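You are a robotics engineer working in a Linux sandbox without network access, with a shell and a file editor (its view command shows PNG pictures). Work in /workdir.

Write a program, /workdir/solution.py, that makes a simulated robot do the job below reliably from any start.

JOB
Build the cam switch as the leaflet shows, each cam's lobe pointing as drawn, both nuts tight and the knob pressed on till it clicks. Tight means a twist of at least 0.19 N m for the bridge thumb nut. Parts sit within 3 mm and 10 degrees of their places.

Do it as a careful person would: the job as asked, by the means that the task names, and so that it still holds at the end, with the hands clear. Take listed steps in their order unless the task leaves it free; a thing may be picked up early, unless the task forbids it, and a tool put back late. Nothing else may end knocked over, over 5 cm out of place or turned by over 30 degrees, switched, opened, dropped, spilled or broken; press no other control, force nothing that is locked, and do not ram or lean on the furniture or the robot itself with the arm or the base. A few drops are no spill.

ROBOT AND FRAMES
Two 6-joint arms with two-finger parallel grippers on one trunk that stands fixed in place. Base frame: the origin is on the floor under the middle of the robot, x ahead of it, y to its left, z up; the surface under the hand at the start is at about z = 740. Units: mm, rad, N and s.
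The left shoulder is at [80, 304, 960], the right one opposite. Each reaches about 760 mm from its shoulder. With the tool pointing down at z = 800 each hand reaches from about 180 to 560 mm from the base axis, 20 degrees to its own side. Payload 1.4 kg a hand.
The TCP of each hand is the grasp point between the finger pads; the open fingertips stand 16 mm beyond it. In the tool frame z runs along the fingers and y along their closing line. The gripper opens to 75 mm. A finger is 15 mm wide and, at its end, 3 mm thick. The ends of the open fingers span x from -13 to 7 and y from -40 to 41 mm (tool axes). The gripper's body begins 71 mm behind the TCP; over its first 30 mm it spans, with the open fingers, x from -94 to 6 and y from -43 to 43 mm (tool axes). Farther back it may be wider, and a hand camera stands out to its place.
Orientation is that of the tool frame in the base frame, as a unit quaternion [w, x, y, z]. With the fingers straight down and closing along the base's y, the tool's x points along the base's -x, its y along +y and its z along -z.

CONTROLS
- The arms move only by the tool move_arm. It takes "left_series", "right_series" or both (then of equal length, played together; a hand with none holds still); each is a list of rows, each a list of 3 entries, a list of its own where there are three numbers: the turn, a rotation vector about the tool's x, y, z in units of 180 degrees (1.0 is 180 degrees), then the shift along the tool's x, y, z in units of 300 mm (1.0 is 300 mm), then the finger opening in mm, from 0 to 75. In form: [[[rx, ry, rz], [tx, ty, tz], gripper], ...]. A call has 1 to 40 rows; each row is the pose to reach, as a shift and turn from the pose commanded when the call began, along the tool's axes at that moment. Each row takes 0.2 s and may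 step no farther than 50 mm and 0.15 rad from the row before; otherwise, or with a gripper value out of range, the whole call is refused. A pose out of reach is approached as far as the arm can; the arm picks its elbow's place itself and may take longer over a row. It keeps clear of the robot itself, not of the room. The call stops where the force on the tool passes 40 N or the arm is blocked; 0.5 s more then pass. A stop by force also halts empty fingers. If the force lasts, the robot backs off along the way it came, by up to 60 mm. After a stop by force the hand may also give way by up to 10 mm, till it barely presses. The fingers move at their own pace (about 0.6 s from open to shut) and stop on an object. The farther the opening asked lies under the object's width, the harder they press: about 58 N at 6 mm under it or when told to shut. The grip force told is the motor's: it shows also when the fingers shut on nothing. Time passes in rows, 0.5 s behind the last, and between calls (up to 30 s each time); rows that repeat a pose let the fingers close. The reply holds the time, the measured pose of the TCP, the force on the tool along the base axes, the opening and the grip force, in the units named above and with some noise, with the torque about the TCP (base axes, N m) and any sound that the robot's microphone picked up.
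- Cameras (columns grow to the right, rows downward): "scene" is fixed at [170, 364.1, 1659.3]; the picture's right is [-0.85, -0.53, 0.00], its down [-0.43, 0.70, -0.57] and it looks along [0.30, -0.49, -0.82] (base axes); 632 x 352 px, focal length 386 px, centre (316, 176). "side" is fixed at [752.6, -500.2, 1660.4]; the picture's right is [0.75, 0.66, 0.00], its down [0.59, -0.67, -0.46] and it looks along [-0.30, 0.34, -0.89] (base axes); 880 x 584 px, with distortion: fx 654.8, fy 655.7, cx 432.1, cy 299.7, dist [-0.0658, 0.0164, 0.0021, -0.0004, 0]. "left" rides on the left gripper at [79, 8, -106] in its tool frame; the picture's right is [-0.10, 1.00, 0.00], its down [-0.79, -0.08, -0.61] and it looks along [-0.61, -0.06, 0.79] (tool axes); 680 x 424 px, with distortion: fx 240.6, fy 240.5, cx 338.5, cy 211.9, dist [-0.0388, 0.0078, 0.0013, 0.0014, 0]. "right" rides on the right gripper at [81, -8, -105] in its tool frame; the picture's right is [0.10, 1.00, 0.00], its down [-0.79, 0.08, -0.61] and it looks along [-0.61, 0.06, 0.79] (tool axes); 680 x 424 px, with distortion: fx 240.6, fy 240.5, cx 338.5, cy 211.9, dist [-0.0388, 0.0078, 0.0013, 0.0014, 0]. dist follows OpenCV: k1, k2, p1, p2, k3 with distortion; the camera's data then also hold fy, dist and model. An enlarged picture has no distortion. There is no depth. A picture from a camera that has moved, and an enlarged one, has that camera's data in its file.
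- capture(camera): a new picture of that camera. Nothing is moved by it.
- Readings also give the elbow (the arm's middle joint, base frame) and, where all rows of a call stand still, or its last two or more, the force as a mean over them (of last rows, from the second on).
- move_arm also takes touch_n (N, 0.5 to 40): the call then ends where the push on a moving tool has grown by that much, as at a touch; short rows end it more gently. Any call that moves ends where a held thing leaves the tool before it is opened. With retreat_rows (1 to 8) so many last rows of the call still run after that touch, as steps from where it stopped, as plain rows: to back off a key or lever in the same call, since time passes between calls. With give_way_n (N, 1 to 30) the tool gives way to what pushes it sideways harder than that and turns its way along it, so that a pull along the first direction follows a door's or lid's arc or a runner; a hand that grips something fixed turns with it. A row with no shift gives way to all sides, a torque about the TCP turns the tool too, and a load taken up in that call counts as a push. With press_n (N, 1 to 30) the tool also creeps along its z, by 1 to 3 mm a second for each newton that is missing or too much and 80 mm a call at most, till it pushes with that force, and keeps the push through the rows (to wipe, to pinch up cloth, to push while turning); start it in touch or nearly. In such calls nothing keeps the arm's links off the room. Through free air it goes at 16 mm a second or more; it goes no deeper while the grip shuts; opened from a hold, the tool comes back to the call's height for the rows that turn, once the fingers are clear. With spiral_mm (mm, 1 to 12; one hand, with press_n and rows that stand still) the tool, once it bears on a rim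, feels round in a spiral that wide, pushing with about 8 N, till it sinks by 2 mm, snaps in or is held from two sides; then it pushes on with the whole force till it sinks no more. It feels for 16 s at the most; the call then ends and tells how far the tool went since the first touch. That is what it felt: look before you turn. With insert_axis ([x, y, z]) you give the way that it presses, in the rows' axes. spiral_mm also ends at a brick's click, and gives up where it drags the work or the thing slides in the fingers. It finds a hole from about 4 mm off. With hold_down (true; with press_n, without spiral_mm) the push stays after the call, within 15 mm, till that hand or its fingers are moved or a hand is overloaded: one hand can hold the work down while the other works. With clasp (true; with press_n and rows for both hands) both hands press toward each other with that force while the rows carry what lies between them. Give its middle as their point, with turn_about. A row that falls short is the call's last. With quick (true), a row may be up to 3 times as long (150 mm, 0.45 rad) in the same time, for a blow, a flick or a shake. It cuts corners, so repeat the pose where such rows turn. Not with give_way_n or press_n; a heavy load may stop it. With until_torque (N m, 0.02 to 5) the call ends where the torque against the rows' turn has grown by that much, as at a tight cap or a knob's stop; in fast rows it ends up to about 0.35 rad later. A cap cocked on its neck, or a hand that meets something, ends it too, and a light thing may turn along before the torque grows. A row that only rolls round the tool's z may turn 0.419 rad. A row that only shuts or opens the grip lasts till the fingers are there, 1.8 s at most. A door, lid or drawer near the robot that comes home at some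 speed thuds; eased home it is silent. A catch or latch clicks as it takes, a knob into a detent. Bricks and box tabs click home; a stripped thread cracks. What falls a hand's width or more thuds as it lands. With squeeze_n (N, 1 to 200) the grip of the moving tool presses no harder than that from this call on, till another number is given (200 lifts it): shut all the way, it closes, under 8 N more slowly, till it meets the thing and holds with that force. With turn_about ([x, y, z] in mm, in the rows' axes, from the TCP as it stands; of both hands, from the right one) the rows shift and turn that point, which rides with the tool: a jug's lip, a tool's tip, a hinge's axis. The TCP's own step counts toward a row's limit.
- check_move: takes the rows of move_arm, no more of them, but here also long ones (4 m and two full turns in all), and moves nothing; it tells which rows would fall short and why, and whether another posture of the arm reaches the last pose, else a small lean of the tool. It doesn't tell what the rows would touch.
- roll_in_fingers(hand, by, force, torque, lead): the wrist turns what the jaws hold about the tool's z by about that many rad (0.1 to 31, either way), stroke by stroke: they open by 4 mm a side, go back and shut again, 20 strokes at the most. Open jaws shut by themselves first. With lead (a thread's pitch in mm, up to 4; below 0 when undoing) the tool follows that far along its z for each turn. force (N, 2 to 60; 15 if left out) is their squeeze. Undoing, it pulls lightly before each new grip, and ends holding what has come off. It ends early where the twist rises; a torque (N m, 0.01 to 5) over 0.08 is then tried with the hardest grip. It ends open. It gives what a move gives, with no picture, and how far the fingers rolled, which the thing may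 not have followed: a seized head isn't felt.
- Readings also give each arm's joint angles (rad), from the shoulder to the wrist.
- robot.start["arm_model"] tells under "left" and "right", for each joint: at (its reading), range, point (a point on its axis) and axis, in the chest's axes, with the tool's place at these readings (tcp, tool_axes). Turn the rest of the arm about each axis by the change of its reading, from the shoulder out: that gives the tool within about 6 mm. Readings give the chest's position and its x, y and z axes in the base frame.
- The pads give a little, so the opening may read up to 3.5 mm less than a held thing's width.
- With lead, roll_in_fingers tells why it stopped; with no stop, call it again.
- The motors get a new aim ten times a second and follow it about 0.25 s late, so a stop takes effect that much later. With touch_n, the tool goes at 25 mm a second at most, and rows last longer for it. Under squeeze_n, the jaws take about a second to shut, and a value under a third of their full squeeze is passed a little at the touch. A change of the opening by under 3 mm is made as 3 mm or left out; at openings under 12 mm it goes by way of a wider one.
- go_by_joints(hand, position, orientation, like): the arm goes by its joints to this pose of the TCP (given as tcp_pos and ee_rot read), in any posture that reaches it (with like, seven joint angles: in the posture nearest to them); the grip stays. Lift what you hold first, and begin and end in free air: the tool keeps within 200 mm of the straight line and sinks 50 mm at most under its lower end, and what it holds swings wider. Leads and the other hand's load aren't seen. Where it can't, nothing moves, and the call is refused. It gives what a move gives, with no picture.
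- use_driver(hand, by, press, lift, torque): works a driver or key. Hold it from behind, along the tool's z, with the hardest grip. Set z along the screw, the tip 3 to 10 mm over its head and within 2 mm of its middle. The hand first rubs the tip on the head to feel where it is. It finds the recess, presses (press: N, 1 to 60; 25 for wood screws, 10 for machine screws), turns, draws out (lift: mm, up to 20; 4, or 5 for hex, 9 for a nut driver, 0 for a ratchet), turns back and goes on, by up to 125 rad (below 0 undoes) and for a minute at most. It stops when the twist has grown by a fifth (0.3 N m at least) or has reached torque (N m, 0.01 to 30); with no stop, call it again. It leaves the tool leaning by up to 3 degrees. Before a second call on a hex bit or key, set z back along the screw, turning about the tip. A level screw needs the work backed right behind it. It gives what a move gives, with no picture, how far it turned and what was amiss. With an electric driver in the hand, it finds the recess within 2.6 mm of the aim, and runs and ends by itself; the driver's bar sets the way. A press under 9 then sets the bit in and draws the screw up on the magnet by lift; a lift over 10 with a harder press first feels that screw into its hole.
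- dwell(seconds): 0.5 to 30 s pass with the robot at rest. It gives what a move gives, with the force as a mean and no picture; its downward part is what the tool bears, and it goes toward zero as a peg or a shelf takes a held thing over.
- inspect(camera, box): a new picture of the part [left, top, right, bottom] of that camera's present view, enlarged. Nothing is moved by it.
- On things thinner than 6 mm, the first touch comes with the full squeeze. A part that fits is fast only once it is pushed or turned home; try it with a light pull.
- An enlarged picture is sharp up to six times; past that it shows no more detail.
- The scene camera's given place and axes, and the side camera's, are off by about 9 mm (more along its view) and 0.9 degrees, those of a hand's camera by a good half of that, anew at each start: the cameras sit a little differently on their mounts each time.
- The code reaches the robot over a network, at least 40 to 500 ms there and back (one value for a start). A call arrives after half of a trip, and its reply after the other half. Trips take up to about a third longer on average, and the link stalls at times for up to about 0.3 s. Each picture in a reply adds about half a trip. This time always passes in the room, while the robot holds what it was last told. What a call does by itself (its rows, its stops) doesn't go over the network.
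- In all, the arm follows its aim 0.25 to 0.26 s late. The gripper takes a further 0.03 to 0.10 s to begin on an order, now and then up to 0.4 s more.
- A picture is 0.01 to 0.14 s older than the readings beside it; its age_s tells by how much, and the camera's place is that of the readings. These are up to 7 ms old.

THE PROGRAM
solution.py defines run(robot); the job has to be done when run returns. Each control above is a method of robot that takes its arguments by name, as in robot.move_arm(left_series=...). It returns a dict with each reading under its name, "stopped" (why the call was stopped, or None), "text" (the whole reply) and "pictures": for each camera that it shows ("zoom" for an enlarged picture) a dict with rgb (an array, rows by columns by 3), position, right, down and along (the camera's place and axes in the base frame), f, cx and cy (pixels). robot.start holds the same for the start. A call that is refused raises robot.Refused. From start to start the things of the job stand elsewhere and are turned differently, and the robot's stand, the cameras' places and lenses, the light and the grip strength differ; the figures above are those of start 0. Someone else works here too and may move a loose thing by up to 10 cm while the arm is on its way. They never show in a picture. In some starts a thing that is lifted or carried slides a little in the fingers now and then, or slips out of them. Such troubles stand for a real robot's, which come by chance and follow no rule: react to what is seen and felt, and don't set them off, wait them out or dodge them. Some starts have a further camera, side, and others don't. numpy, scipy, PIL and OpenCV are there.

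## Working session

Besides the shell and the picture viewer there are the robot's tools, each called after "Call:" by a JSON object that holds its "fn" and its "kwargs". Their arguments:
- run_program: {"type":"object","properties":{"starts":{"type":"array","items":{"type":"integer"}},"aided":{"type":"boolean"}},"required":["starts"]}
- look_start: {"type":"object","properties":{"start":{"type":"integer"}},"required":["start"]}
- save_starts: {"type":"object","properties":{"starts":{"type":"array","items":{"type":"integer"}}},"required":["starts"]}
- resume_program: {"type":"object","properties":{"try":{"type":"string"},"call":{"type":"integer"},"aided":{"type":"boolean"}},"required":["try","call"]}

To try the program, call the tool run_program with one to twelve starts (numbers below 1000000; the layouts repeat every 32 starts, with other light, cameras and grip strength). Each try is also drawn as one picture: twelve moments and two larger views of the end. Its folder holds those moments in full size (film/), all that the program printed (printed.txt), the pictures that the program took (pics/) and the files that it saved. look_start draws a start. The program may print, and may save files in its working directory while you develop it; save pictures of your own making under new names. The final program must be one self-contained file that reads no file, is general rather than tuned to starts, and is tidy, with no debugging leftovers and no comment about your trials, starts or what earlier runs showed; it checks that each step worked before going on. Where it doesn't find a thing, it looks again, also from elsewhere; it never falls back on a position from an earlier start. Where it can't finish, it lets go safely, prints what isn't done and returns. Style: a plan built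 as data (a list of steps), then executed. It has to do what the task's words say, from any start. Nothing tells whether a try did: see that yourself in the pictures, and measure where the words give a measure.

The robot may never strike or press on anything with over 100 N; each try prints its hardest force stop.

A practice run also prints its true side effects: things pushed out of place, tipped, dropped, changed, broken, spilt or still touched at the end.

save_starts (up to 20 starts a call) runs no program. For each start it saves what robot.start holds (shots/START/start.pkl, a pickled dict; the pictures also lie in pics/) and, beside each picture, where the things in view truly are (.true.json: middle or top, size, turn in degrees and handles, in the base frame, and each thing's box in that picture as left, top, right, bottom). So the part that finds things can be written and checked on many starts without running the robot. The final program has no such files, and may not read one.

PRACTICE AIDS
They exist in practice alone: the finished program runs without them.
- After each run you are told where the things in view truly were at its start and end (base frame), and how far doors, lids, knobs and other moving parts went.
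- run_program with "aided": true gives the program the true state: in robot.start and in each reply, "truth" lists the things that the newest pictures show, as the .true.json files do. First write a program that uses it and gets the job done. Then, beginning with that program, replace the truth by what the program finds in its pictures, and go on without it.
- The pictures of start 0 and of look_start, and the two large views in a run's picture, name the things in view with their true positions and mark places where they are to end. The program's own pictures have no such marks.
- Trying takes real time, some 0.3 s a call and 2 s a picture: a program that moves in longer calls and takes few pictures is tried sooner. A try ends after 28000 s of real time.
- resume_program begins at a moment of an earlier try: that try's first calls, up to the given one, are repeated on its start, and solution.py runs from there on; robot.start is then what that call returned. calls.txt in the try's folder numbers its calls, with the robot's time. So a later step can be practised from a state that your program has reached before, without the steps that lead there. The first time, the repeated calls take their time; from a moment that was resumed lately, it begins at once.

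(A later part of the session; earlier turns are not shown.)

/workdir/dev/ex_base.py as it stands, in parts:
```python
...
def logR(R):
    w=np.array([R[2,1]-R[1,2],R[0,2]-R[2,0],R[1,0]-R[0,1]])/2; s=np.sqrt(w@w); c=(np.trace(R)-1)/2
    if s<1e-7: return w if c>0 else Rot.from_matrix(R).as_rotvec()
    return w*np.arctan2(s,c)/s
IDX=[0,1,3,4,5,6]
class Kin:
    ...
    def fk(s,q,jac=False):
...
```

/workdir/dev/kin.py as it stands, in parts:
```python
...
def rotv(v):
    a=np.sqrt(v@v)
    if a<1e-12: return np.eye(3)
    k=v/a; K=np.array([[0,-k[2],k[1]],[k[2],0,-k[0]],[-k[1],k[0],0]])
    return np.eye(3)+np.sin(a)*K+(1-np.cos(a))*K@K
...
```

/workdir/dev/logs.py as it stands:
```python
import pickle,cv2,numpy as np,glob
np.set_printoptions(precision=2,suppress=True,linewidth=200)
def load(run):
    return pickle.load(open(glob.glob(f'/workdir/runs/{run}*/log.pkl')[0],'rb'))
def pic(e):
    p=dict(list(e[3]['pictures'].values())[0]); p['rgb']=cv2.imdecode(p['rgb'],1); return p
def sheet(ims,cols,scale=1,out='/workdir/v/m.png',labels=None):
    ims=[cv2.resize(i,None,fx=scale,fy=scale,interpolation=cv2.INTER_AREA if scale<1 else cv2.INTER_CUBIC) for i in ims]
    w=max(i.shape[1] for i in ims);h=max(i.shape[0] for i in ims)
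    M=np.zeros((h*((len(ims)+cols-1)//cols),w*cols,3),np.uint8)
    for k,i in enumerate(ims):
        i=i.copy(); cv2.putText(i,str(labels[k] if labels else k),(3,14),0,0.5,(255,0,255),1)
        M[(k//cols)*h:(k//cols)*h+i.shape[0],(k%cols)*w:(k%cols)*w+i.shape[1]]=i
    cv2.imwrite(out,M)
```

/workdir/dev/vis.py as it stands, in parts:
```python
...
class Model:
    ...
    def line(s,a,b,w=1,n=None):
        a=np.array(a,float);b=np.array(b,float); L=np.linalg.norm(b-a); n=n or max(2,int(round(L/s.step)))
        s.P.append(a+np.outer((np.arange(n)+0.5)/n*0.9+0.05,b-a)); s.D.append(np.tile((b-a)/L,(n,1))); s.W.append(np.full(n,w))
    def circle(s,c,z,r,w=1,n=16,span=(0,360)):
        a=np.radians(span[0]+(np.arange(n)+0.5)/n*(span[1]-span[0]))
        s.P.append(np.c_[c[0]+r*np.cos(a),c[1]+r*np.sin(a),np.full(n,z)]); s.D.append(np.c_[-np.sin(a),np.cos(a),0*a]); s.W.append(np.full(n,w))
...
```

View /workdir/v/m.png

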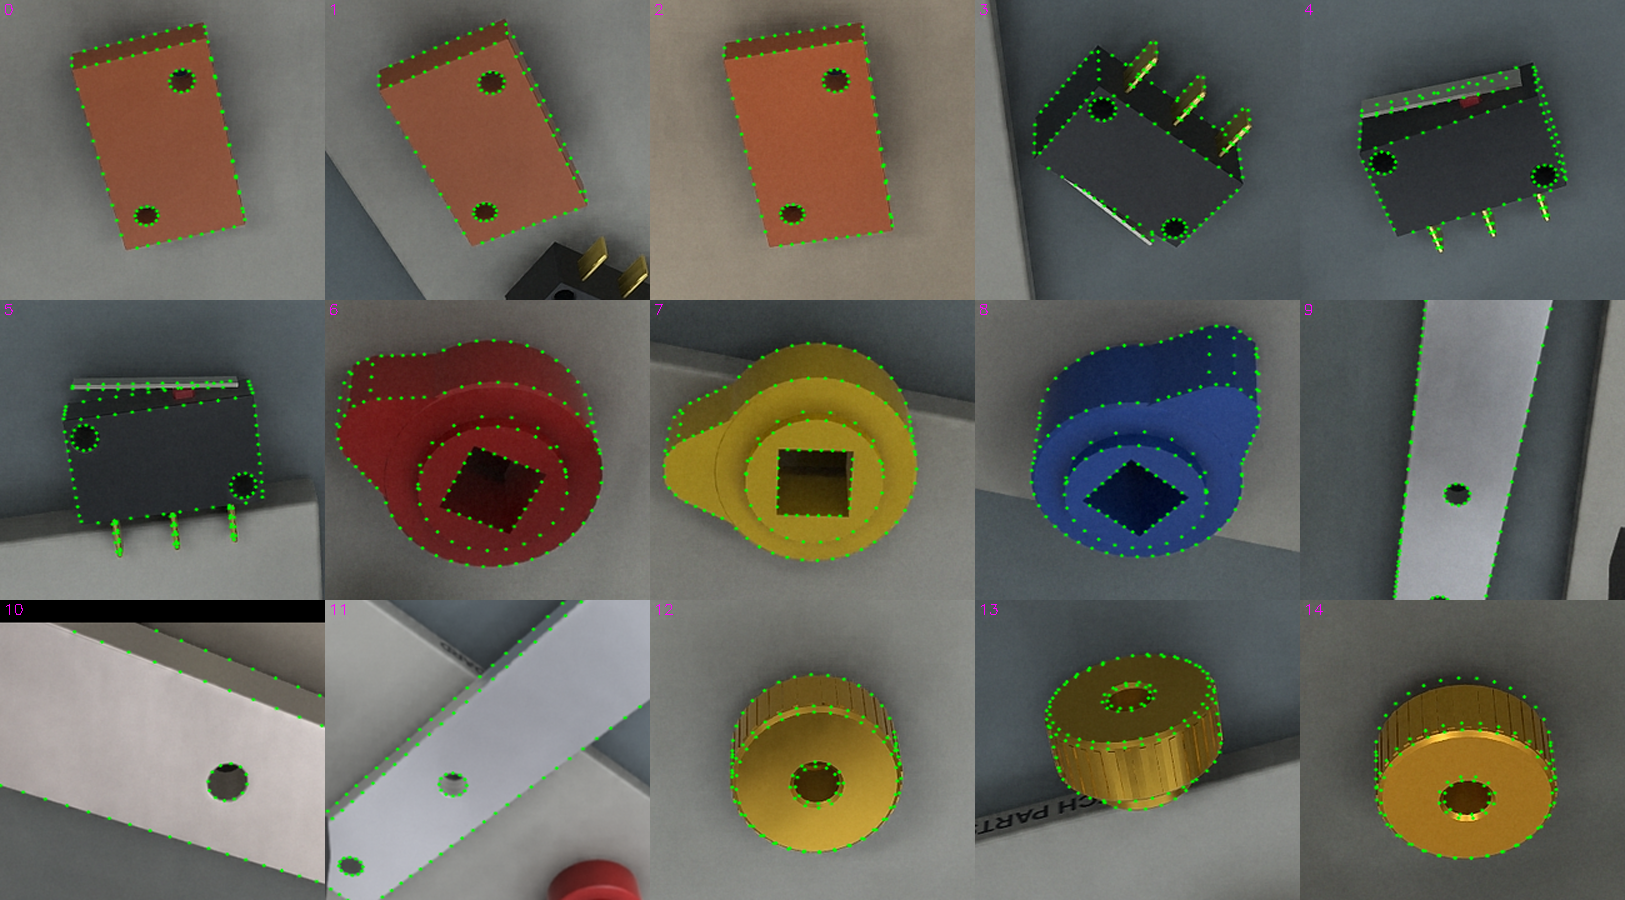

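```bash
cd /workdir; cat > dev/c1.py <<'E'
import sys,time; sys.path.insert(0,'dev')
from logs import *; from kin import *; from mbase import *
for run in ('013_start4','013_start3','013_start17'):
    st,L=load(run); K=Kin(st,'right'); E=[];Tq=[]
    for k,e in enumerate(L):
        if e[1]=='note' and e[2]['q'][2]>0.75:
            m=L[k+1][3]; q=np.array(m['right_joint angles'])[IDX]; p,R,J=K.fk(q,True)
            E.append(np.degrees(q-e[2]['q'])); Tq.append(J.T@np.r_[np.array(m['right_force'])/1000,m['right_ft_torque']])
    E=np.array(E);Tq=np.array(Tq)
    print(run,'k Nm/rad',np.array([np.polyfit(E[:,j],Tq[:,j],1)[0]*57.3 for j in range(6)]),'off deg',np.array([np.polyfit(Tq[:,j],E[:,j],1)[1] for j in range(6)]),'corr',np.array([np.corrcoef(E[:,j],Tq[:,j])[0,1] for j in range(6)]))
    print('  pos',np.array([np.median(E[E[:,j]>0,j]) for j in range(6)]),'neg',np.array([np.median(E[E[:,j]<0,j]) for j in range(6)]),'max',E.max(0),E.min(0))
O=pickle.load(open('dev/cal13.pkl','rb')); _,X=pickle.load(open('dev/fing.pkl','rb'))
for run,(st,T0,DD) in O.items():
    K=Kin(st,'right'); F=T_(None,X[(run[4:],'right')][:3]); A=[];b=[];Ar=[];br=[]
    for _,q,Tc,T,s,n,k,Tt,note in DD:
        if q[2]<0.68: continue
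        Tr=T0@inv(T)@Tt@F; p,R,J=K.fk(q,True); A.append(np.c_[np.eye(3)*8,J[:3]/57.3*0.7,R*1.5]); b.append(Tr[:3,3]-Tt[:3,3])
        Ar.append(J[3:][:,[0,3,4,5]]); br.append(np.degrees(logR(Tr[:3,:3]@Tt[:3,:3].T)))
    A=np.vstack(A);b=np.concatenate(b)
    for cols in ([0,1,2],[0,1,2,3],range(9),range(12)):
        a=A[:,list(cols)]; x=np.linalg.solve(a.T@a+np.eye(a.shape[1]),a.T@b); print(run,len(x),(b-a@x).reshape(-1,3).std(0))
    Ar=np.vstack(Ar);br=np.concatenate(br); x=np.linalg.lstsq(Ar,br)[0]; print('rot',x,(br-Ar@x).reshape(-1,3).std(0))
E
python3 dev/c1.py
```

```text
013_start4 k Nm/rad [ -15.15  -53.74  163.74 -103.55    6.41   12.91] off deg [ 0.03  0.6  -0.09  0.25 -0.08 -0.03] corr [-0.13 -0.92  0.95 -0.68  0.64  0.53]
  pos [0.13 1.51 1.01 1.   0.82 0.75] neg [-0.17 -1.1  -0.95 -0.62 -0.94 -0.83] max [0.46 2.16 1.54 1.56 0.96 0.99] [-0.37 -1.31 -1.3  -1.11 -1.22 -0.94]
013_start3 k Nm/rad [ 46.73 -45.75 170.63 -68.26   7.95  15.95] off deg [ 0.04  0.26  0.01  0.05 -0.15  0.11] corr [ 0.57 -0.77  0.96 -0.5   0.47  0.63]
  pos [0.26 1.68 1.02 0.89 0.7  0.8 ] neg [-0.26 -1.24 -0.85 -0.94 -0.74 -0.73] max [0.39 1.82 1.94 1.14 0.88 1.03] [-0.44 -1.84 -1.1  -1.5  -0.86 -0.89]
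013_start17 k Nm/rad [ 76.18 -32.77 159.75 -93.2    9.75   9.97] off deg [-0.05  0.66 -0.08  0.2   0.05  0.03] corr [ 0.56 -0.62  0.96 -0.76  0.49  0.51]
  pos [0.21 1.5  0.95 1.09 0.78 0.68] neg [-0.33 -1.   -0.95 -0.76 -0.67 -0.8 ] max [0.35 2.26 1.52 1.38 1.06 0.75] [-0.48 -1.47 -1.34 -1.3  -0.92 -0.9 ]
013_start4 3 [1.41 1.63 3.35]
013_start4 4 [1.46 1.56 3.35]
013_start4 9 [0.71 0.99 0.99]
013_start4 12 [0.76 0.82 0.93]
rot [ 0.86  4.39  1.39 -2.87] [0.13 0.1  0.18]
013_start3 3 [2.1  2.66 2.49]
013_start3 4 [1.73 2.79 2.49]
013_start3 9 [1.06 1.75 1.23]
013_start3 12 [0.85 1.27 1.08]
rot [-0.29  5.58 -0.43 -3.9 ] [0.21 0.34 0.25]
013_start17 3 [2.49 1.45 0.91]
013_start17 4 [2.48 1.47 0.91]
013_start17 9 [1.23 1.04 0.65]
013_start17 12 [0.7  0.97 0.59]
rot [ 0.21 -0.02  3.44  5.99] [0.4  0.2  0.27]
```

```bash
cd /workdir; cat > dev/c2.py <<'E'
import sys,time; sys.path.insert(0,'dev')
from logs import *; from kin import *
E=[];F=[];JJ=[]
for run in ('013_start4','013_start3','013_start17'):
    st,L=load(run); K=Kin(st,'right')
    for k,e in enumerate(L):
        if e[1]=='note' and e[2]['q'][2]>0.75:
            m=L[k+1][3]; q=np.array(m['right_joint angles'])[IDX]; p,R,J=K.fk(q,True); J[:3]/=1000
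            E.append(q-e[2]['q']); F.append(np.r_[m['right_force'],m['right_ft_torque']]); JJ.append(J)
E=np.array(E);F=np.array(F);JJ=np.array(JJ)
for sg in(1,-1):
    Tq=np.einsum('nij,ni->nj',JJ,F*[1,1,1,sg,sg,sg]); X=np.linalg.lstsq(E,Tq)[0]; print(X.T.round(0),(Tq-E@X).std(0))
for i in range(12): print(np.degrees(E[i]),F[i],np.linalg.solve(JJ[i].T,E[i]*[80,80,80,10,10,10]))
E
python3 dev/c2.py
```

```text
[[ 41.  -3.   2.   3.   2.  -5.]
 [-18.  20.  96.   3.  -3.  11.]
 [-19. -28. 139.  10.  -1.  10.]
 [-18. -31.  97.  14.  -4.   9.]
 [-17.   2.  -1.  -2.   5.  -1.]
 [  6.   1.   3.   5.   4.  13.]] [0.47 0.57 0.79 0.61 0.15 0.24]
[[ 40.  -2.   3.   3.   8.   5.]
 [-17.  20.  96.  -9.  -3.  11.]
 [-18. -28. 139.  -2.  -1.  10.]
 [-17. -31.  97.   2.  -4.   9.]
 [-16.   2.  -1.  -2.  -8.  -0.]
 [  7.   1.   1.   4.   4.   2.]] [0.48 0.6  0.84 0.64 0.16 0.25]
[ 0.46 -0.94  1.28  0.61 -0.93  0.8 ] [-6.6  -5.5  -2.4   0.11  0.1  -0.03] [-12.19 -10.7   -3.78   2.24  -2.85   1.64]
[-0.02  1.15 -1.01  1.22  0.82 -0.85] [ 6.3   2.8   1.6  -0.17  0.08  0.02] [11.17  5.14  2.33 -1.51  2.68  0.34]
[ 0.13 -1.11  1.29 -0.99 -0.79  0.71] [-8.9  -7.3  -3.    0.17 -0.01 -0.03] [-19.9  -18.66  -7.76   3.85  -5.27   2.9 ]
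[ 0.12  1.51 -1.    0.92  0.87 -0.72] [ 6.9   3.3  -0.1  -0.17  0.04  0.01] [12.87  5.5   1.37 -1.65  3.    0.47]
[ 0.18 -1.13  0.9  -0.4  -1.11 -0.86] [-9.4  -8.6  -2.    0.1   0.    0.14] [-12.52 -12.    -4.29   2.83  -3.38   1.26]
[-0.28  1.79 -0.55 -0.26  0.63  0.81] [ 7.5   4.4  -0.2  -0.04 -0.05 -0.13] [14.32  7.43  0.43 -1.87  3.33  0.42]
[-0.06  0.82 -0.95  1.   -0.66 -0.94] [ 5.6   4.4   2.1  -0.06  0.07  0.12] [ 8.95  6.    3.39 -1.61  2.28  0.33]
[-0.37 -0.79  0.67 -0.36  0.96 -0.83] [-9.6  -3.3  -1.8  -0.09 -0.13  0.05] [-10.71  -4.73  -1.71   1.01  -2.59  -0.77]
[-0.37  1.4  -0.56 -0.91 -0.94  0.68] [ 7.6   4.1   1.3   0.15  0.   -0.06] [11.42  4.58  1.2  -0.91  2.66 -0.32]
[ 0.07 -1.23  1.54 -1.11 -0.74 -0.64] [-9.8  -7.3  -5.3   0.06 -0.02  0.11] [-29.12 -22.61 -16.3    6.16  -7.81   0.02]
[-0.06  1.7  -0.86  0.77  0.56  0.55] [ 8.7   4.6   0.3  -0.07  0.09 -0.14] [13.5   7.07  0.28 -1.6   2.84  0.39]
[-0.04 -1.26  1.21 -0.77 -1.08 -0.86] [-7.9  -6.4  -2.3   0.11 -0.06  0.09] [-14.08 -10.48  -4.32   2.69  -3.67   0.29]
```

```bash
cd /workdir; cat >> dev/c2.py <<'E'
print('---')
A=np.vstack([np.linalg.pinv(J[:3].T)*e for J,e in zip(JJ,E)]); k=np.linalg.lstsq(A,F[:,:3].ravel())[0]; print('pos only',k,(F[:,:3].ravel()-A@k).std())
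for lam in (0,0.01,0.02,0.05,0.1,0.2):
  for w in (1,0.3,0.1,0.03):
    W=np.diag([1,1,1,w,w,w.]); S=np.array([1,1,1,30,30,30])
    A=np.vstack([S[:,None]*(W@np.linalg.solve(W@J@J.T@W+(lam**2+1e-12)*np.eye(6),W@J))*e for J,e in zip(JJ,E)]); b=(F*S).ravel(); k=np.linalg.lstsq(A,b)[0]; r=(b-A@k).reshape(-1,6).std(0)
    if r.mean()<1.3: print(lam,w,k,r)
E
python3 dev/c2.py | sed -n '/---/,$p'
```

```text
  File "/workdir/dev/c2.py", line 18
    W=np.diag([1,1,1,w,w,w.]); S=np.array([1,1,1,30,30,30])
                           ^
SyntaxError: invalid syntax
```

```bash
cd /workdir; sed -i 's/w,w,w\.\]/w,w,w]/' dev/c2.py; python3 dev/c2.py | sed -n '/---/,$p'
```

```text
---
pos only [ 35.07   9.19 285.84  11.83  11.73 103.07] 2.0927520582004266
```

```bash
cd /workdir; python3 - <<'E'
import sys; sys.path.insert(0,'dev')
from kin import *
np.set_printoptions(precision=3,suppress=True,linewidth=200)
for n in (0,7):
  st=pickle.load(open(f'shots/{n}/start.pkl','rb'))
  for side in('left','right'):
    K=Kin(st,side); q=np.array([0,0,0,0,np.pi/2,0]); R=np.eye(3); t=np.zeros(3)
    for i in range(6):
        if n==0 or i<2: print(side,i,R@K.ax[i],R@K.pt[i]+t,K.rng[i])
        Q=rotv(K.ax[i]*(q[i]-K.at[i])); t=t+R@(K.pt[i]-Q@K.pt[i]); R=R@Q
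    print(K.fk(q)[0],K.fk(q)[1].ravel())
print([k for k in st]); print(st['text'][:600])
E
```

```text
left 0 [ 0.  0. -1.] [ 59.9 300.1 919.2] [-2.583  3.019]
left 1 [-0.  1.  0.] [ 79.868 300.084 960.1  ] [-1.536  2.059]
left 2 [-0.  1.  0.] [  79.832  300.047 1224.1  ] [0.035 3.054]
left 3 [-0.  1. -0.] [  19.817  300.102 1469.168] [-1.536  1.536]
left 4 [-1. -0. -0.] [ -19.691  300.106 1543.131] [0.035 3.107]
left 5 [-0.  0. -1.] [  19.838  300.117 1578.496] [-2.059  2.059]
[  63.841  300.104 1709.442] [ 1. -0.  0.  0.  1. -0. -0.  0.  1.]
right 0 [0. 0. 1.] [  59.9 -299.9  919.2] [-2.583  3.019]
right 1 [-0.  1.  0.] [  79.9   -299.855  960.1  ] [-1.536  2.059]
right 2 [-0.  1. -0.] [  79.923 -299.876 1224.101] [0.035 3.054]
right 3 [-0.  1.  0.] [  19.939 -299.826 1469.114] [-1.536  1.536]
right 4 [1. 0. 0.] [ -19.563 -299.909 1543.111] [0.035 3.107]
right 5 [ 0. -0.  1.] [  20.017 -299.883 1578.414] [-2.059  2.059]
[  63.959 -299.923 1709.401] [ 1. -0. -0.  0.  1. -0.  0.  0.  1.]
left 0 [ 0.  0. -1.] [ 59.9 300.1 919.1] [-2.583  3.019]
left 1 [0. 1. 0.] [ 79.914 300.113 960.   ] [-1.536  2.059]
[  63.89   300.098 1709.199] [ 1.  0.  0. -0.  1.  0. -0. -0.  1.]
right 0 [0. 0. 1.] [  59.9 -299.9  919.1] [-2.583  3.019]
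right 1 [0. 1. 0.] [  79.873 -299.846  960.   ] [-1.536  2.059]
[  63.864 -299.916 1709.394] [ 1.  0. -0. -0.  1.  0.  0. -0.  1.]
['stopped', 'text', 'clock', 'left_tcp_pos', 'left_ee_rot', 'left_force', 'left_ft_torque', 'left_gripper_width', 'left_grasp_force', 'left_joint angles', 'left_elbow', 'right_tcp_pos', 'right_ee_rot', 'right_force', 'right_ft_torque', 'right_gripper_width', 'right_grasp_force', 'right_joint angles', 'right_elbow', 'chest position', 'chest axes', 'pictures', 'arm_model']
clock: 0.0
left_tcp_pos: [268.1, 453.1, 1000.5]
left_ee_rot: [-0.002, -0.007, 1.0, 0.0]
left_force: [0.3, -0.3, -0.7]
left_ft_torque: [-0.02, 0.01, 0.02]
left_gripper_width: 75.0
left_grasp_force: 0.1
left_joint angles: [-0.546, 0.094, 0.0, 1.648, 1.405, 1.574, -0.531]
left_elbow: [98.1, 323.2, 1223.1]
right_tcp_pos: [255.4, -467.5, 987.8]
right_ee_rot: [-0.008, 0.005, 1.0, 0.004]
right_force: [0.6, 0.0, -0.4]
right_ft_torque: [0.0, 0.01, -0.03]
right_gripper_width: 75.0
right_grasp_force: 0.1
right_joint angles: [-0.611, 0.093, 0.0, 1.7, 1.365, 1.574, -0.6]
right_elbow: [96.0, -325.0, 1223.1]
```

```bash
mkdir -p /workdir/src; cd /workdir
cat > src/10_geom.py <<'E'
"""Builds the cam switch with the two hand cameras as its only eyes.

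Parts are found by fitting their edges, taken with a grip that also suits their seat (by way of
a rest on the table where no such grip is in reach), measured in the hand and steered onto their
posts by sight. Lengths are in mm; poses are 4 x 4 matrices; angles are in rad unless a name or
a helper (rx, ry, rz) says degrees.
"""
from dataclasses import dataclass
from itertools import product

import cv2
import numpy as np
from scipy import ndimage
from scipy.optimize import least_squares
from scipy.spatial import ConvexHull
from scipy.spatial.transform import Rotation

TABLE = 740.0
UP = np.array([0.0, 0.0, 1.0])
norm = np.linalg.norm


class Trouble(Exception):
    """Something did not go as planned; the step may be tried again."""


# ---------------------------------------------------------------- poses

def turn(vector):
    return cv2.Rodrigues(np.asarray(vector, float))[0]


def turn_of(R):
    return Rotation.from_matrix(R[:3, :3]).as_rotvec()


def rx(degrees):
    return turn([np.radians(degrees), 0, 0])


def ry(degrees):
    return turn([0, np.radians(degrees), 0])


def rz(degrees):
    return turn([0, 0, np.radians(degrees)])


def pose(p=(0, 0, 0), R=None):
    T = np.eye(4)
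    T[:3, 3] = p
    if R is not None:
        T[:3, :3] = R
    return T


def inv(T):
    return pose(-T[:3, :3].T @ T[:3, 3], T[:3, :3].T)


def at(T, points):
    return np.asarray(points, float) @ T[:3, :3].T + T[:3, 3]


def shifted(T, by):
    return pose(T[:3, 3] + by, T[:3, :3])


def about(point, R):
    """The motion that turns by R about a point."""
    return pose(point - R @ point, R)


def blend(A, B, share):
    return pose(A[:3, 3] + share * (B[:3, 3] - A[:3, 3]), A[:3, :3] @ turn(share * turn_of(inv(A) @ B)))


def unit(v):
    return v / max(norm(v), 1e-9)


def degrees_between(a, b):
    return np.degrees(np.arccos(np.clip(unit(a) @ unit(b), -1, 1)))


def heading(v):
    return np.degrees(np.arctan2(v[1], v[0]))


def wrapped(degrees):
    return (degrees + 180) % 360 - 180


def pointing(yaw, tilt):
    """Tool axes with a level closing line; the fingers point down and by tilt toward yaw."""
    return rz(yaw) @ ry(180 - tilt)


E
cat > src/30_chain.py <<'E'
# ---------------------------------------------------------------- arms

MOVING_JOINTS = [0, 1, 3, 4, 5, 6]
LEAST_ELBOW = np.radians(40)  # the readings stray far from the truth on a straighter arm


class Chain:
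    """Closed-form kinematics. The joints are swing, shoulder, elbow, pitch, yaw and roll."""

    def __init__(self, start, side):
        model = start["arm_model"][side]
        chest = pose(start["chest position"], np.array(start["chest axes"]).T)
        upright = np.array([0, 0, 0, 0, np.pi / 2, 0])
        motion, points = chest, []
        for joint, angle in zip(MOVING_JOINTS, upright):
            point, axis = np.array(model["point"][joint]), unit(np.array(model["axis"][joint]))
            points.append(at(motion, point))
            motion = motion @ about(point, turn(axis * (angle - model["at"][joint])))
        swing, shoulder, elbow, pitch, yaw, roll = points
        wrist = np.array([roll[0], swing[1], yaw[2]])
        self.foot = np.array([swing[0], swing[1], 0])
        self.shoulder = (shoulder - self.foot)[[0, 2]]
        self.links = np.array([norm(elbow - shoulder), norm(pitch - elbow), wrist[2] - pitch[2]])
        self.crook = np.arctan2(elbow[0] - pitch[0], pitch[2] - elbow[2])
        self.tool = at(motion, model["tcp"]) - wrist
        self.limit = np.abs(np.array(model["range"])[MOVING_JOINTS] - upright[:, None]).min(1)

    def forward(self, q):
        lean = np.cumsum(q[1:4]) - [0, self.crook, 0]
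        out, up = self.shoulder + [self.links @ np.sin(lean), self.links @ np.cos(lean)]
        swing = turn([0, 0, q[0]])
        R = swing @ turn([0, lean[2], 0]) @ turn([q[4], 0, 0]) @ turn([0, 0, q[5]])
        return pose(self.foot + swing @ [out, 0, up] + R @ self.tool, R)

    def joints(self, T):
        """The joint angles for a pose; beyond reach the elbow comes out straight."""
        wrist = at(T, -self.tool) - self.foot
        swing = np.arctan2(wrist[1], wrist[0])
        R = turn([0, 0, -swing]) @ T[:3, :3]
        lean = np.arctan2(R[0, 2], R[2, 2]) % (2 * np.pi)
        upper, fore, hand = self.links
        out = np.hypot(wrist[0], wrist[1]) - self.shoulder[0] - hand * np.sin(lean)
        up = wrist[2] - self.shoulder[1] - hand * np.cos(lean)
        bend = np.arccos(np.clip((out ** 2 + up ** 2 - upper ** 2 - fore ** 2) / (2 * upper * fore), -1, 1))
        shoulder = np.arctan2(out, up) - np.arctan2(fore * np.sin(bend), upper + fore * np.cos(bend))
        elbow = bend + self.crook
        return np.array([swing, shoulder, elbow, lean - shoulder - elbow,
                         -np.arcsin(R[1, 2]), np.arctan2(R[1, 0], R[1, 1])])

    def slack(self, q):
        """The least angle left to any joint's end."""
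        room = self.limit - np.abs(q) - 0.09
        return min(room[[0, 1, 3, 4, 5]].min(), q[2] - LEAST_ELBOW, 2.5 - q[2])

    def jacobian(self, q, point=(0, 0, 0)):
        """How a point of the tool frame moves (rows 0 to 2) and turns (rows 3 to 5) with the joints."""
        T = self.forward(q)
        moved = [self.forward(q + step) for step in np.eye(6) * 1e-4]
        return np.array([np.r_[at(M, point) - at(T, point), turn_of(M @ inv(T))] for M in moved]).T / 1e-4


E
cat > dev/build.sh <<'E'
#!/bin/bash
cd /workdir; cat src/*.py > dev/sol.py; cat dev/sol.py "$@" > solution.py; python3 -c "import ast;ast.parse(open('solution.py').read())"
E
chmod +x dev/build.sh
cat > dev/rec.py <<'E'

# ======== dev only
import pickle, time, traceback
np.set_printoptions(precision=2,suppress=True,linewidth=220)
class Rec:
    def __init__(s,robot): s.r=robot; s.start=robot.start; s.Refused=robot.Refused; s.log=[]; s.tag=''; s.n=0; s.clock=0; s.truth={}
    def __getattr__(s,n):
        def f(**kw):
            r=getattr(s.r,n)(**kw); d=dict(r); s.n+=1; s.clock=r.get('clock',s.clock); d['n']=s.n
            d['pictures']={c:{k:(cv2.imencode('.jpg',v,[1,96,cv2.IMWRITE_JPEG_SAMPLING_FACTOR,cv2.IMWRITE_JPEG_SAMPLING_FACTOR_444])[1] if k=='rgb' else v) for k,v in p.items()} for c,p in r.get('pictures',{}).items()}
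            s.log.append((s.tag,n,kw,d)); return r
        return f
    def note(s,**kw): s.log.append((s.tag,'note',kw,{'n':s.n}))
    def save(s): pickle.dump((s.start,s.log),open('log.pkl','wb'))
def run(robot):
    robot=Rec(robot); t=time.time()
    try: main(robot)
    except Exception: traceback.print_exc(file=__import__('sys').stdout)
    finally: robot.save(); print('real',round(time.time()-t),'cpu',round(time.process_time()),len(robot.log))
E
cat > dev/x_pulse.py <<'E'
def main(robot):
    rng=np.random.default_rng(0); D=[]
    for side,sg in(('left',1),('right',-1)):
        C=Chain(robot.start,side)
        def meas(r): w=r[side+'_ee_rot']; return pose(r[side+'_tcp_pos'],Rotation.from_quat(w[1:]+w[:1] if isinstance(w,list) else np.r_[w[1:],w[0]]).as_matrix())
        st={'cmd':meas(robot.start)}
        def send(Q):
            P=[inv(st['cmd'])@C.forward(q) for q in Q]
            r=robot.move_arm(**{side+'_series':[[list(turn_of(T)/np.pi),list(T[:3,3]/300),40] for T in P]}); st['cmd']=C.forward(Q[-1]); return r
        def qm(r): return (np.array(r[side+'_joint angles'])[MOVING_JOINTS]-[0,0,0,0,np.pi/2,0])*[-sg,1,1,1,-sg,-sg]
        for G in (pose([470,170*sg,860],pointing(-60*sg,20)),):
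            q0=C.joints(st['cmd']); qg=C.joints(G); r=send([q0+(qg-q0)*k/16 for k in range(1,17)]+[qg]); q=qm(r); print(q-C.joints(meas(r)))
            r=send([q]); q=qm(r)
            for it in range(110):
                hi=np.radians([1.2,3.6,3.0,3.5,4,4]); lo=np.radians([0.3,1.6,1.0,1,1,1])
                sgn=np.where(rng.random(6)<0.5+np.clip(np.degrees(qg-q)/3,-.5,.5),1,-1); A=sgn*rng.uniform(lo,hi)*(rng.random(6)<[.4,.35,.35,.6,.6,.6])
                while norm(C.forward(q+A)[:3,3]-C.forward(q)[:3,3])>40: A*=0.9
                r=send([q+A,q]); q2=qm(r); D.append((side,q,A,q2-q)); q=q2
            B=np.radians([.25,1.3,.97,.9,.78,.78]); L=[]
            for it in range(30):
                Gg=shifted(G,rng.uniform(-25,25,3))@pose(R=turn(rng.normal(0,0.05,3))); qq=C.joints(Gg); s=np.sign(qq-q)
                r=send([q+B*s+(qq-q)*k for k in(0.25,.5,.75,.9,1,1,1)]+[qq]); q2=qm(r); L.append((qq-q,q2-qq)); q=q2
            robot.note(D=D,L=L,side=side); D=[]
E
dev/build.sh dev/rec.py dev/x_pulse.py; python3 - <<'E'
import sys; sys.path.insert(0,'/workdir/dev')
import pickle,numpy as np,time
from sol import *
st=pickle.load(open('/workdir/shots/0/start.pkl','rb'))
for side in('left','right'):
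    C=Chain(st,side); w=st[side+'_ee_rot']; T=pose(st[side+'_tcp_pos'],Rotation.from_quat([*w[1:],w[0]]).as_matrix()); q=C.joints(T); print(q.round(3),st[side+'_joint angles'],np.abs(C.forward(q)-T).max(),C.limit,C.tool,C.links)
t=time.time()
for _ in range(1000): C.joints(T)
print(time.time()-t); p=st['pictures']['left']; print({k:(v.tolist() if hasattr(v,'tolist') else v) for k,v in p.items() if k!='rgb'})
E
```

```text
[ 0.217  0.137  1.761  1.264 -0.009  0.207] [-0.218, 0.138, 0.0, 1.759, 1.265, 1.58, -0.208] 1.1368683772161603e-13 [2.58309    1.53589    0.03491    1.53589    1.53588633 2.05949   ] [4.40026545e+01 3.99270353e-03 1.66310604e+02] [264.00047348 252.30959157  73.96254804]
[ 0.099 -0.005  1.772  1.37   0.002  0.089] [0.098, -0.003, 0.0, 1.772, 1.372, 1.573, 0.089] 2.220446049250313e-16 [2.58309    1.53589    0.03491    1.53589    1.53588633 2.05949   ] [ 4.39427858e+01 -2.28187618e-02  1.66290308e+02] [264.00123106 252.24896432  73.9967095 ]
0.03830099105834961
{'position': [233.0, 373.7, 1069.1], 'right': [0.0865, 0.9962, 0.0023], 'down': [0.8014, -0.071, 0.594], 'along': [0.5919, -0.0495, -0.8045], 'f': 240.6, 'cx': 338.5, 'cy': 211.9, 'fy': 240.5, 'dist': [-0.0388, 0.0078, 0.0013, 0.0014, 0.0], 'model': 'radial', 'age_s': 0.013}
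```

Call:
{"fn": "run_program", "kwargs": {"starts": [3,9,17]}}

```text
start 3: the program ran to its end; ended at 447 s after 284 calls; force stops 0; side effects: none; picture: runs/014_start3/film.png
truly, at the start (base frame, mm): cam switch base middle [542.0, 85.0, 789.0], turned -77.0 degrees; fibre barrier middle [550.0, 383.0, 757.0], turned -90.0 degrees; lever switch middle [623.0, 393.0, 753.0], turned 128.0 degrees; red cam middle [438.0, -101.0, 756.0], turned 148.0 degrees; fibre barrier middle [550.0, 331.0, 757.0], turned -90.0 degrees; lever switch middle [480.0, 332.0, 753.0], turned -90.0 degrees; yellow cam middle [543.0, -239.0, 753.0], turned -64.0 degrees; fibre barrier middle [550.0, 279.0, 757.0], turned -90.0 degrees; lever switch middle [627.0, 262.0, 753.0], turned 12.0 degrees; blue cam middle [478.0, -262.0, 748.0], turned -86.0 degrees; fibre barrier middle [550.0, 227.0, 757.0], turned -90.0 degrees; lever switch middle [429.0, 343.0, 751.0], turned 139.0 degrees; white cam middle [541.0, -73.0, 756.0], turned 0.0 degrees; switch bridge middle [625.0, -146.0, 752.0], turned 95.0 degrees; bridge thumb nut middle [601.0, 445.0, 747.0], turned 1.0 degrees; bridge thumb nut middle [644.0, 199.0, 749.0], turned 89.0 degrees
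truly, at the end (base frame, mm): cam switch base middle [542.0, 85.0, 789.0], turned -77.0 degrees; fibre barrier middle [550.0, 383.0, 757.0], turned -90.0 degrees; lever switch middle [623.0, 393.0, 753.0], turned 128.0 degrees; red cam middle [438.0, -101.0, 756.0], turned 148.0 degrees; fibre barrier middle [550.0, 331.0, 757.0], turned -90.0 degrees; lever switch middle [480.0, 332.0, 753.0], turned -90.0 degrees; yellow cam middle [543.0, -239.0, 753.0], turned -64.0 degrees; fibre barrier middle [550.0, 279.0, 757.0], turned -90.0 degrees; lever switch middle [627.0, 262.0, 753.0], turned 12.0 degrees; blue cam middle [478.0, -262.0, 748.0], turned -86.0 degrees; fibre barrier middle [550.0, 227.0, 757.0], turned -90.0 degrees; lever switch middle [429.0, 343.0, 751.0], turned 139.0 degrees; white cam middle [541.0, -73.0, 756.0], turned 0.0 degrees; switch bridge middle [625.0, -146.0, 752.0], turned 95.0 degrees; bridge thumb nut middle [601.0, 445.0, 747.0], turned 1.0 degrees; bridge thumb nut middle [644.0, 199.0, 749.0], turned 89.0 degrees
[ 0.  0. -0. -0.  0. -0.]
[-0.  0. -0.  0. -0. -0.]
real 562 cpu 2 286

start 9: the program ran to its end; ended at 447 s after 284 calls; force stops 0; side effects: none; picture: runs/014_start9/film.png
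truly, at the start (base frame, mm): cam switch base middle [490.0, -9.0, 789.0], turned -90.0 degrees; fibre barrier middle [550.0, 283.0, 757.0], turned -90.0 degrees; lever switch middle [632.0, 315.0, 750.0], turned 92.0 degrees; red cam middle [477.0, -173.0, 756.0], turned 0.0 degrees; fibre barrier middle [550.0, 231.0, 757.0], turned -90.0 degrees; lever switch middle [459.0, 319.0, 750.0], turned 148.0 degrees; yellow cam middle [597.0, -387.0, 748.0], turned -156.0 degrees; fibre barrier middle [550.0, 179.0, 757.0], turned -90.0 degrees; lever switch middle [428.0, 188.0, 751.0], turned -72.0 degrees; blue cam middle [483.0, -355.0, 748.0], turned -95.0 degrees; fibre barrier middle [550.0, 127.0, 757.0], turned -90.0 degrees; lever switch middle [480.0, 129.0, 753.0], turned -90.0 degrees; white cam middle [555.0, -188.0, 756.0], turned 38.0 degrees; switch bridge middle [633.0, -241.0, 752.0], turned -104.0 degrees; bridge thumb nut middle [574.0, 346.0, 747.0], turned -87.0 degrees; bridge thumb nut middle [479.0, 170.0, 755.0], turned 7.0 degrees
truly, at the end (base frame, mm): cam switch base middle [490.0, -9.0, 789.0], turned -90.0 degrees; fibre barrier middle [550.0, 283.0, 757.0], turned -90.0 degrees; lever switch middle [632.0, 315.0, 750.0], turned 92.0 degrees; red cam middle [477.0, -173.0, 756.0], turned 0.0 degrees; fibre barrier middle [550.0, 231.0, 757.0], turned -90.0 degrees; lever switch middle [459.0, 319.0, 750.0], turned 148.0 degrees; yellow cam middle [597.0, -387.0, 748.0], turned -156.0 degrees; fibre barrier middle [550.0, 179.0, 757.0], turned -90.0 degrees; lever switch middle [428.0, 188.0, 751.0], turned -72.0 degrees; blue cam middle [483.0, -355.0, 748.0], turned -95.0 degrees; fibre barrier middle [550.0, 127.0, 757.0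], turned -90.0 degrees; lever switch middle [480.0, 129.0, 753.0], turned -90.0 degrees; white cam middle [555.0, -188.0, 756.0], turned 38.0 degrees; switch bridge middle [633.0, -241.0, 752.0], turned -104.0 degrees; bridge thumb nut middle [574.0, 346.0, 747.0], turned -87.0 degrees; bridge thumb nut middle [479.0, 170.0, 755.0], turned 7.0 degrees
[ 0. -0.  0. -0.  0.  0.]
[ 0. -0.  0. -0.  0.  0.]
real 551 cpu 2 286

start 17: the program ran to its end; ended at 362 s after 284 calls; force stops 0; side effects: none; picture: runs/014_start17/film.png
truly, at the start (base frame, mm): cam switch base middle [525.0, 39.0, 789.0], turned -113.0 degrees; fibre barrier middle [550.0, 333.0, 757.0], turned -90.0 degrees; lever switch middle [654.0, 280.0, 745.0], turned 7.0 degrees; red cam middle [429.0, -168.0, 754.0], turned 156.0 degrees; fibre barrier middle [550.0, 281.0, 757.0], turned -90.0 degrees; lever switch middle [584.0, 386.0, 745.0], turned -93.0 degrees; yellow cam middle [435.0, -225.0, 756.0], turned -162.0 degrees; fibre barrier middle [550.0, 229.0, 757.0], turned -90.0 degrees; lever switch middle [429.0, 259.0, 750.0], turned -14.0 degrees; blue cam middle [492.0, -276.0, 756.0], turned -94.0 degrees; fibre barrier middle [550.0, 177.0, 757.0], turned -90.0 degrees; lever switch middle [480.0, 178.0, 753.0], turned -90.0 degrees; white cam middle [635.0, -97.0, 756.0], turned 96.0 degrees; switch bridge middle [640.0, -204.0, 751.0], turned 104.0 degrees; bridge thumb nut middle [437.0, 352.0, 755.0], turned -115.0 degrees; bridge thumb nut middle [628.0, 193.0, 755.0], turned -61.0 degrees
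truly, at the end (base frame, mm): cam switch base middle [525.0, 39.0, 789.0], turned -113.0 degrees; fibre barrier middle [550.0, 333.0, 757.0], turned -90.0 degrees; lever switch middle [654.0, 280.0, 745.0], turned 7.0 degrees; red cam middle [429.0, -168.0, 754.0], turned 156.0 degrees; fibre barrier middle [550.0, 281.0, 757.0], turned -90.0 degrees; lever switch middle [584.0, 386.0, 745.0], turned -93.0 degrees; yellow cam middle [435.0, -225.0, 756.0], turned -162.0 degrees; fibre barrier middle [550.0, 229.0, 757.0], turned -90.0 degrees; lever switch middle [429.0, 259.0, 750.0], turned -14.0 degrees; blue cam middle [492.0, -276.0, 756.0], turned -94.0 degrees; fibre barrier middle [550.0, 177.0, 757.0], turned -90.0 degrees; lever switch middle [480.0, 178.0, 753.0], turned -90.0 degrees; white cam middle [635.0, -97.0, 756.0], turned 96.0 degrees; switch bridge middle [640.0, -204.0, 751.0], turned 104.0 degrees; bridge thumb nut middle [437.0, 352.0, 755.0], turned -115.0 degrees; bridge thumb nut middle [628.0, 193.0, 755.0], turned -61.0 degrees
[ 0.  0. -0.  0.  0.  0.]
[-0. -0.  0. -0. -0. -0.]
real 472 cpu 2 286
```

```bash
cd /workdir; cat > dev/c3.py <<'E'
import sys; sys.path.insert(0,'dev')
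from logs import *
import cv2
W,H=280,220; im=np.full((H*3,W*6,3),255,np.uint8); col=[(255,0,0),(0,160,0),(0,0,255),(200,0,200),(0,170,200),(0,0,0)]; c=0
for run in ('014_start3','014_start9','014_start17'):
    st,L=load(run)
    for e in L:
        if e[1]!='note': continue
        D=e[2]['D']; A=np.degrees([d[2] for d in D]); Y=np.degrees([d[3] for d in D]); Lr=np.degrees(np.array(e[2]['L']))
        for j in range(6):
            for a,y in zip(A[:,j],Y[:,j]): cv2.circle(im,(int(j*W+W/2+a*33),int(H+-y*90)),2,col[c],-1)
            for a,y in zip(Lr[:,0,j],Lr[:,1,j]): cv2.circle(im,(int(j*W+W/2+np.clip(a*14,-135,135)),int(2.5*H-y*80)),2,col[c],-1)
        print(run,e[2]['side'],'idle sd',np.array([Y[A[:,j]==0,j].std() for j in range(6)]),'land sd',Lr[:,1].std(0),'land mean*sign',(Lr[:,1]*np.sign(Lr[:,0])).mean(0),'mean',Lr[:,1].mean(0)); c+=1
for j in range(6):
    cv2.line(im,(j*W,0),(j*W,3*H),(0,0,0)); 
    for k in range(-4,5): cv2.line(im,(int(j*W+W/2+k*33),0),(int(j*W+W/2+k*33),2*H),(220,220,220))
for y in (H,H-90,H+90,H-45,H+45,int(2.5*H),int(2.5*H-40),int(2.5*H+40)): cv2.line(im,(0,y),(6*W,y),(200,200,200))
cv2.imwrite('v/m.png',im)
E
python3 dev/c3.py
```

```text
014_start3 left idle sd [0.06 0.03 0.03 0.09 0.04 0.06] land sd [0.17 0.28 0.28 0.21 0.29 0.18] land mean*sign [-0.16 -0.27 -0.1   0.07 -0.26 -0.14] mean [-0.06  0.35  0.09 -0.07 -0.16 -0.06]
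014_start3 right idle sd [0.07 0.04 0.05 0.04 0.05 0.04] land sd [0.17 0.39 0.24 0.23 0.12 0.16] land mean*sign [-0.16 -0.39 -0.03 -0.06 -0.05 -0.08] mean [ 0.06  0.36  0.04  0.12  0.08 -0.05]
014_start9 left idle sd [0.06 0.03 0.05 0.09 0.04 0.07] land sd [0.26 0.34 0.27 0.18 0.26 0.15] land mean*sign [-0.24 -0.33 -0.03  0.04 -0.23 -0.1 ] mean [-0.01  0.28  0.21 -0.12 -0.09  0.04]
014_start9 right idle sd [0.07 0.03 0.05 0.03 0.03 0.09] land sd [0.26 0.38 0.3  0.29 0.18 0.18] land mean*sign [-0.23 -0.35 -0.15 -0.18 -0.14  0.12] mean [-0.07  0.32  0.17  0.03  0.03 -0.02]
014_start17 left idle sd [0.07 0.03 0.06 0.12 0.04 0.07] land sd [0.29 0.44 0.31 0.28 0.26 0.16] land mean*sign [-0.27 -0.44  0.02  0.09 -0.23 -0.12] mean [-0.01  0.41 -0.08  0.21 -0.07  0.  ]
014_start17 right idle sd [0.08 0.03 0.03 0.03 0.06 0.09] land sd [0.21 0.4  0.32 0.27 0.15 0.15] land mean*sign [-0.19 -0.35 -0.04 -0.11 -0.06  0.02] mean [-0.04  0.23  0.08  0.1   0.12  0.05]
```

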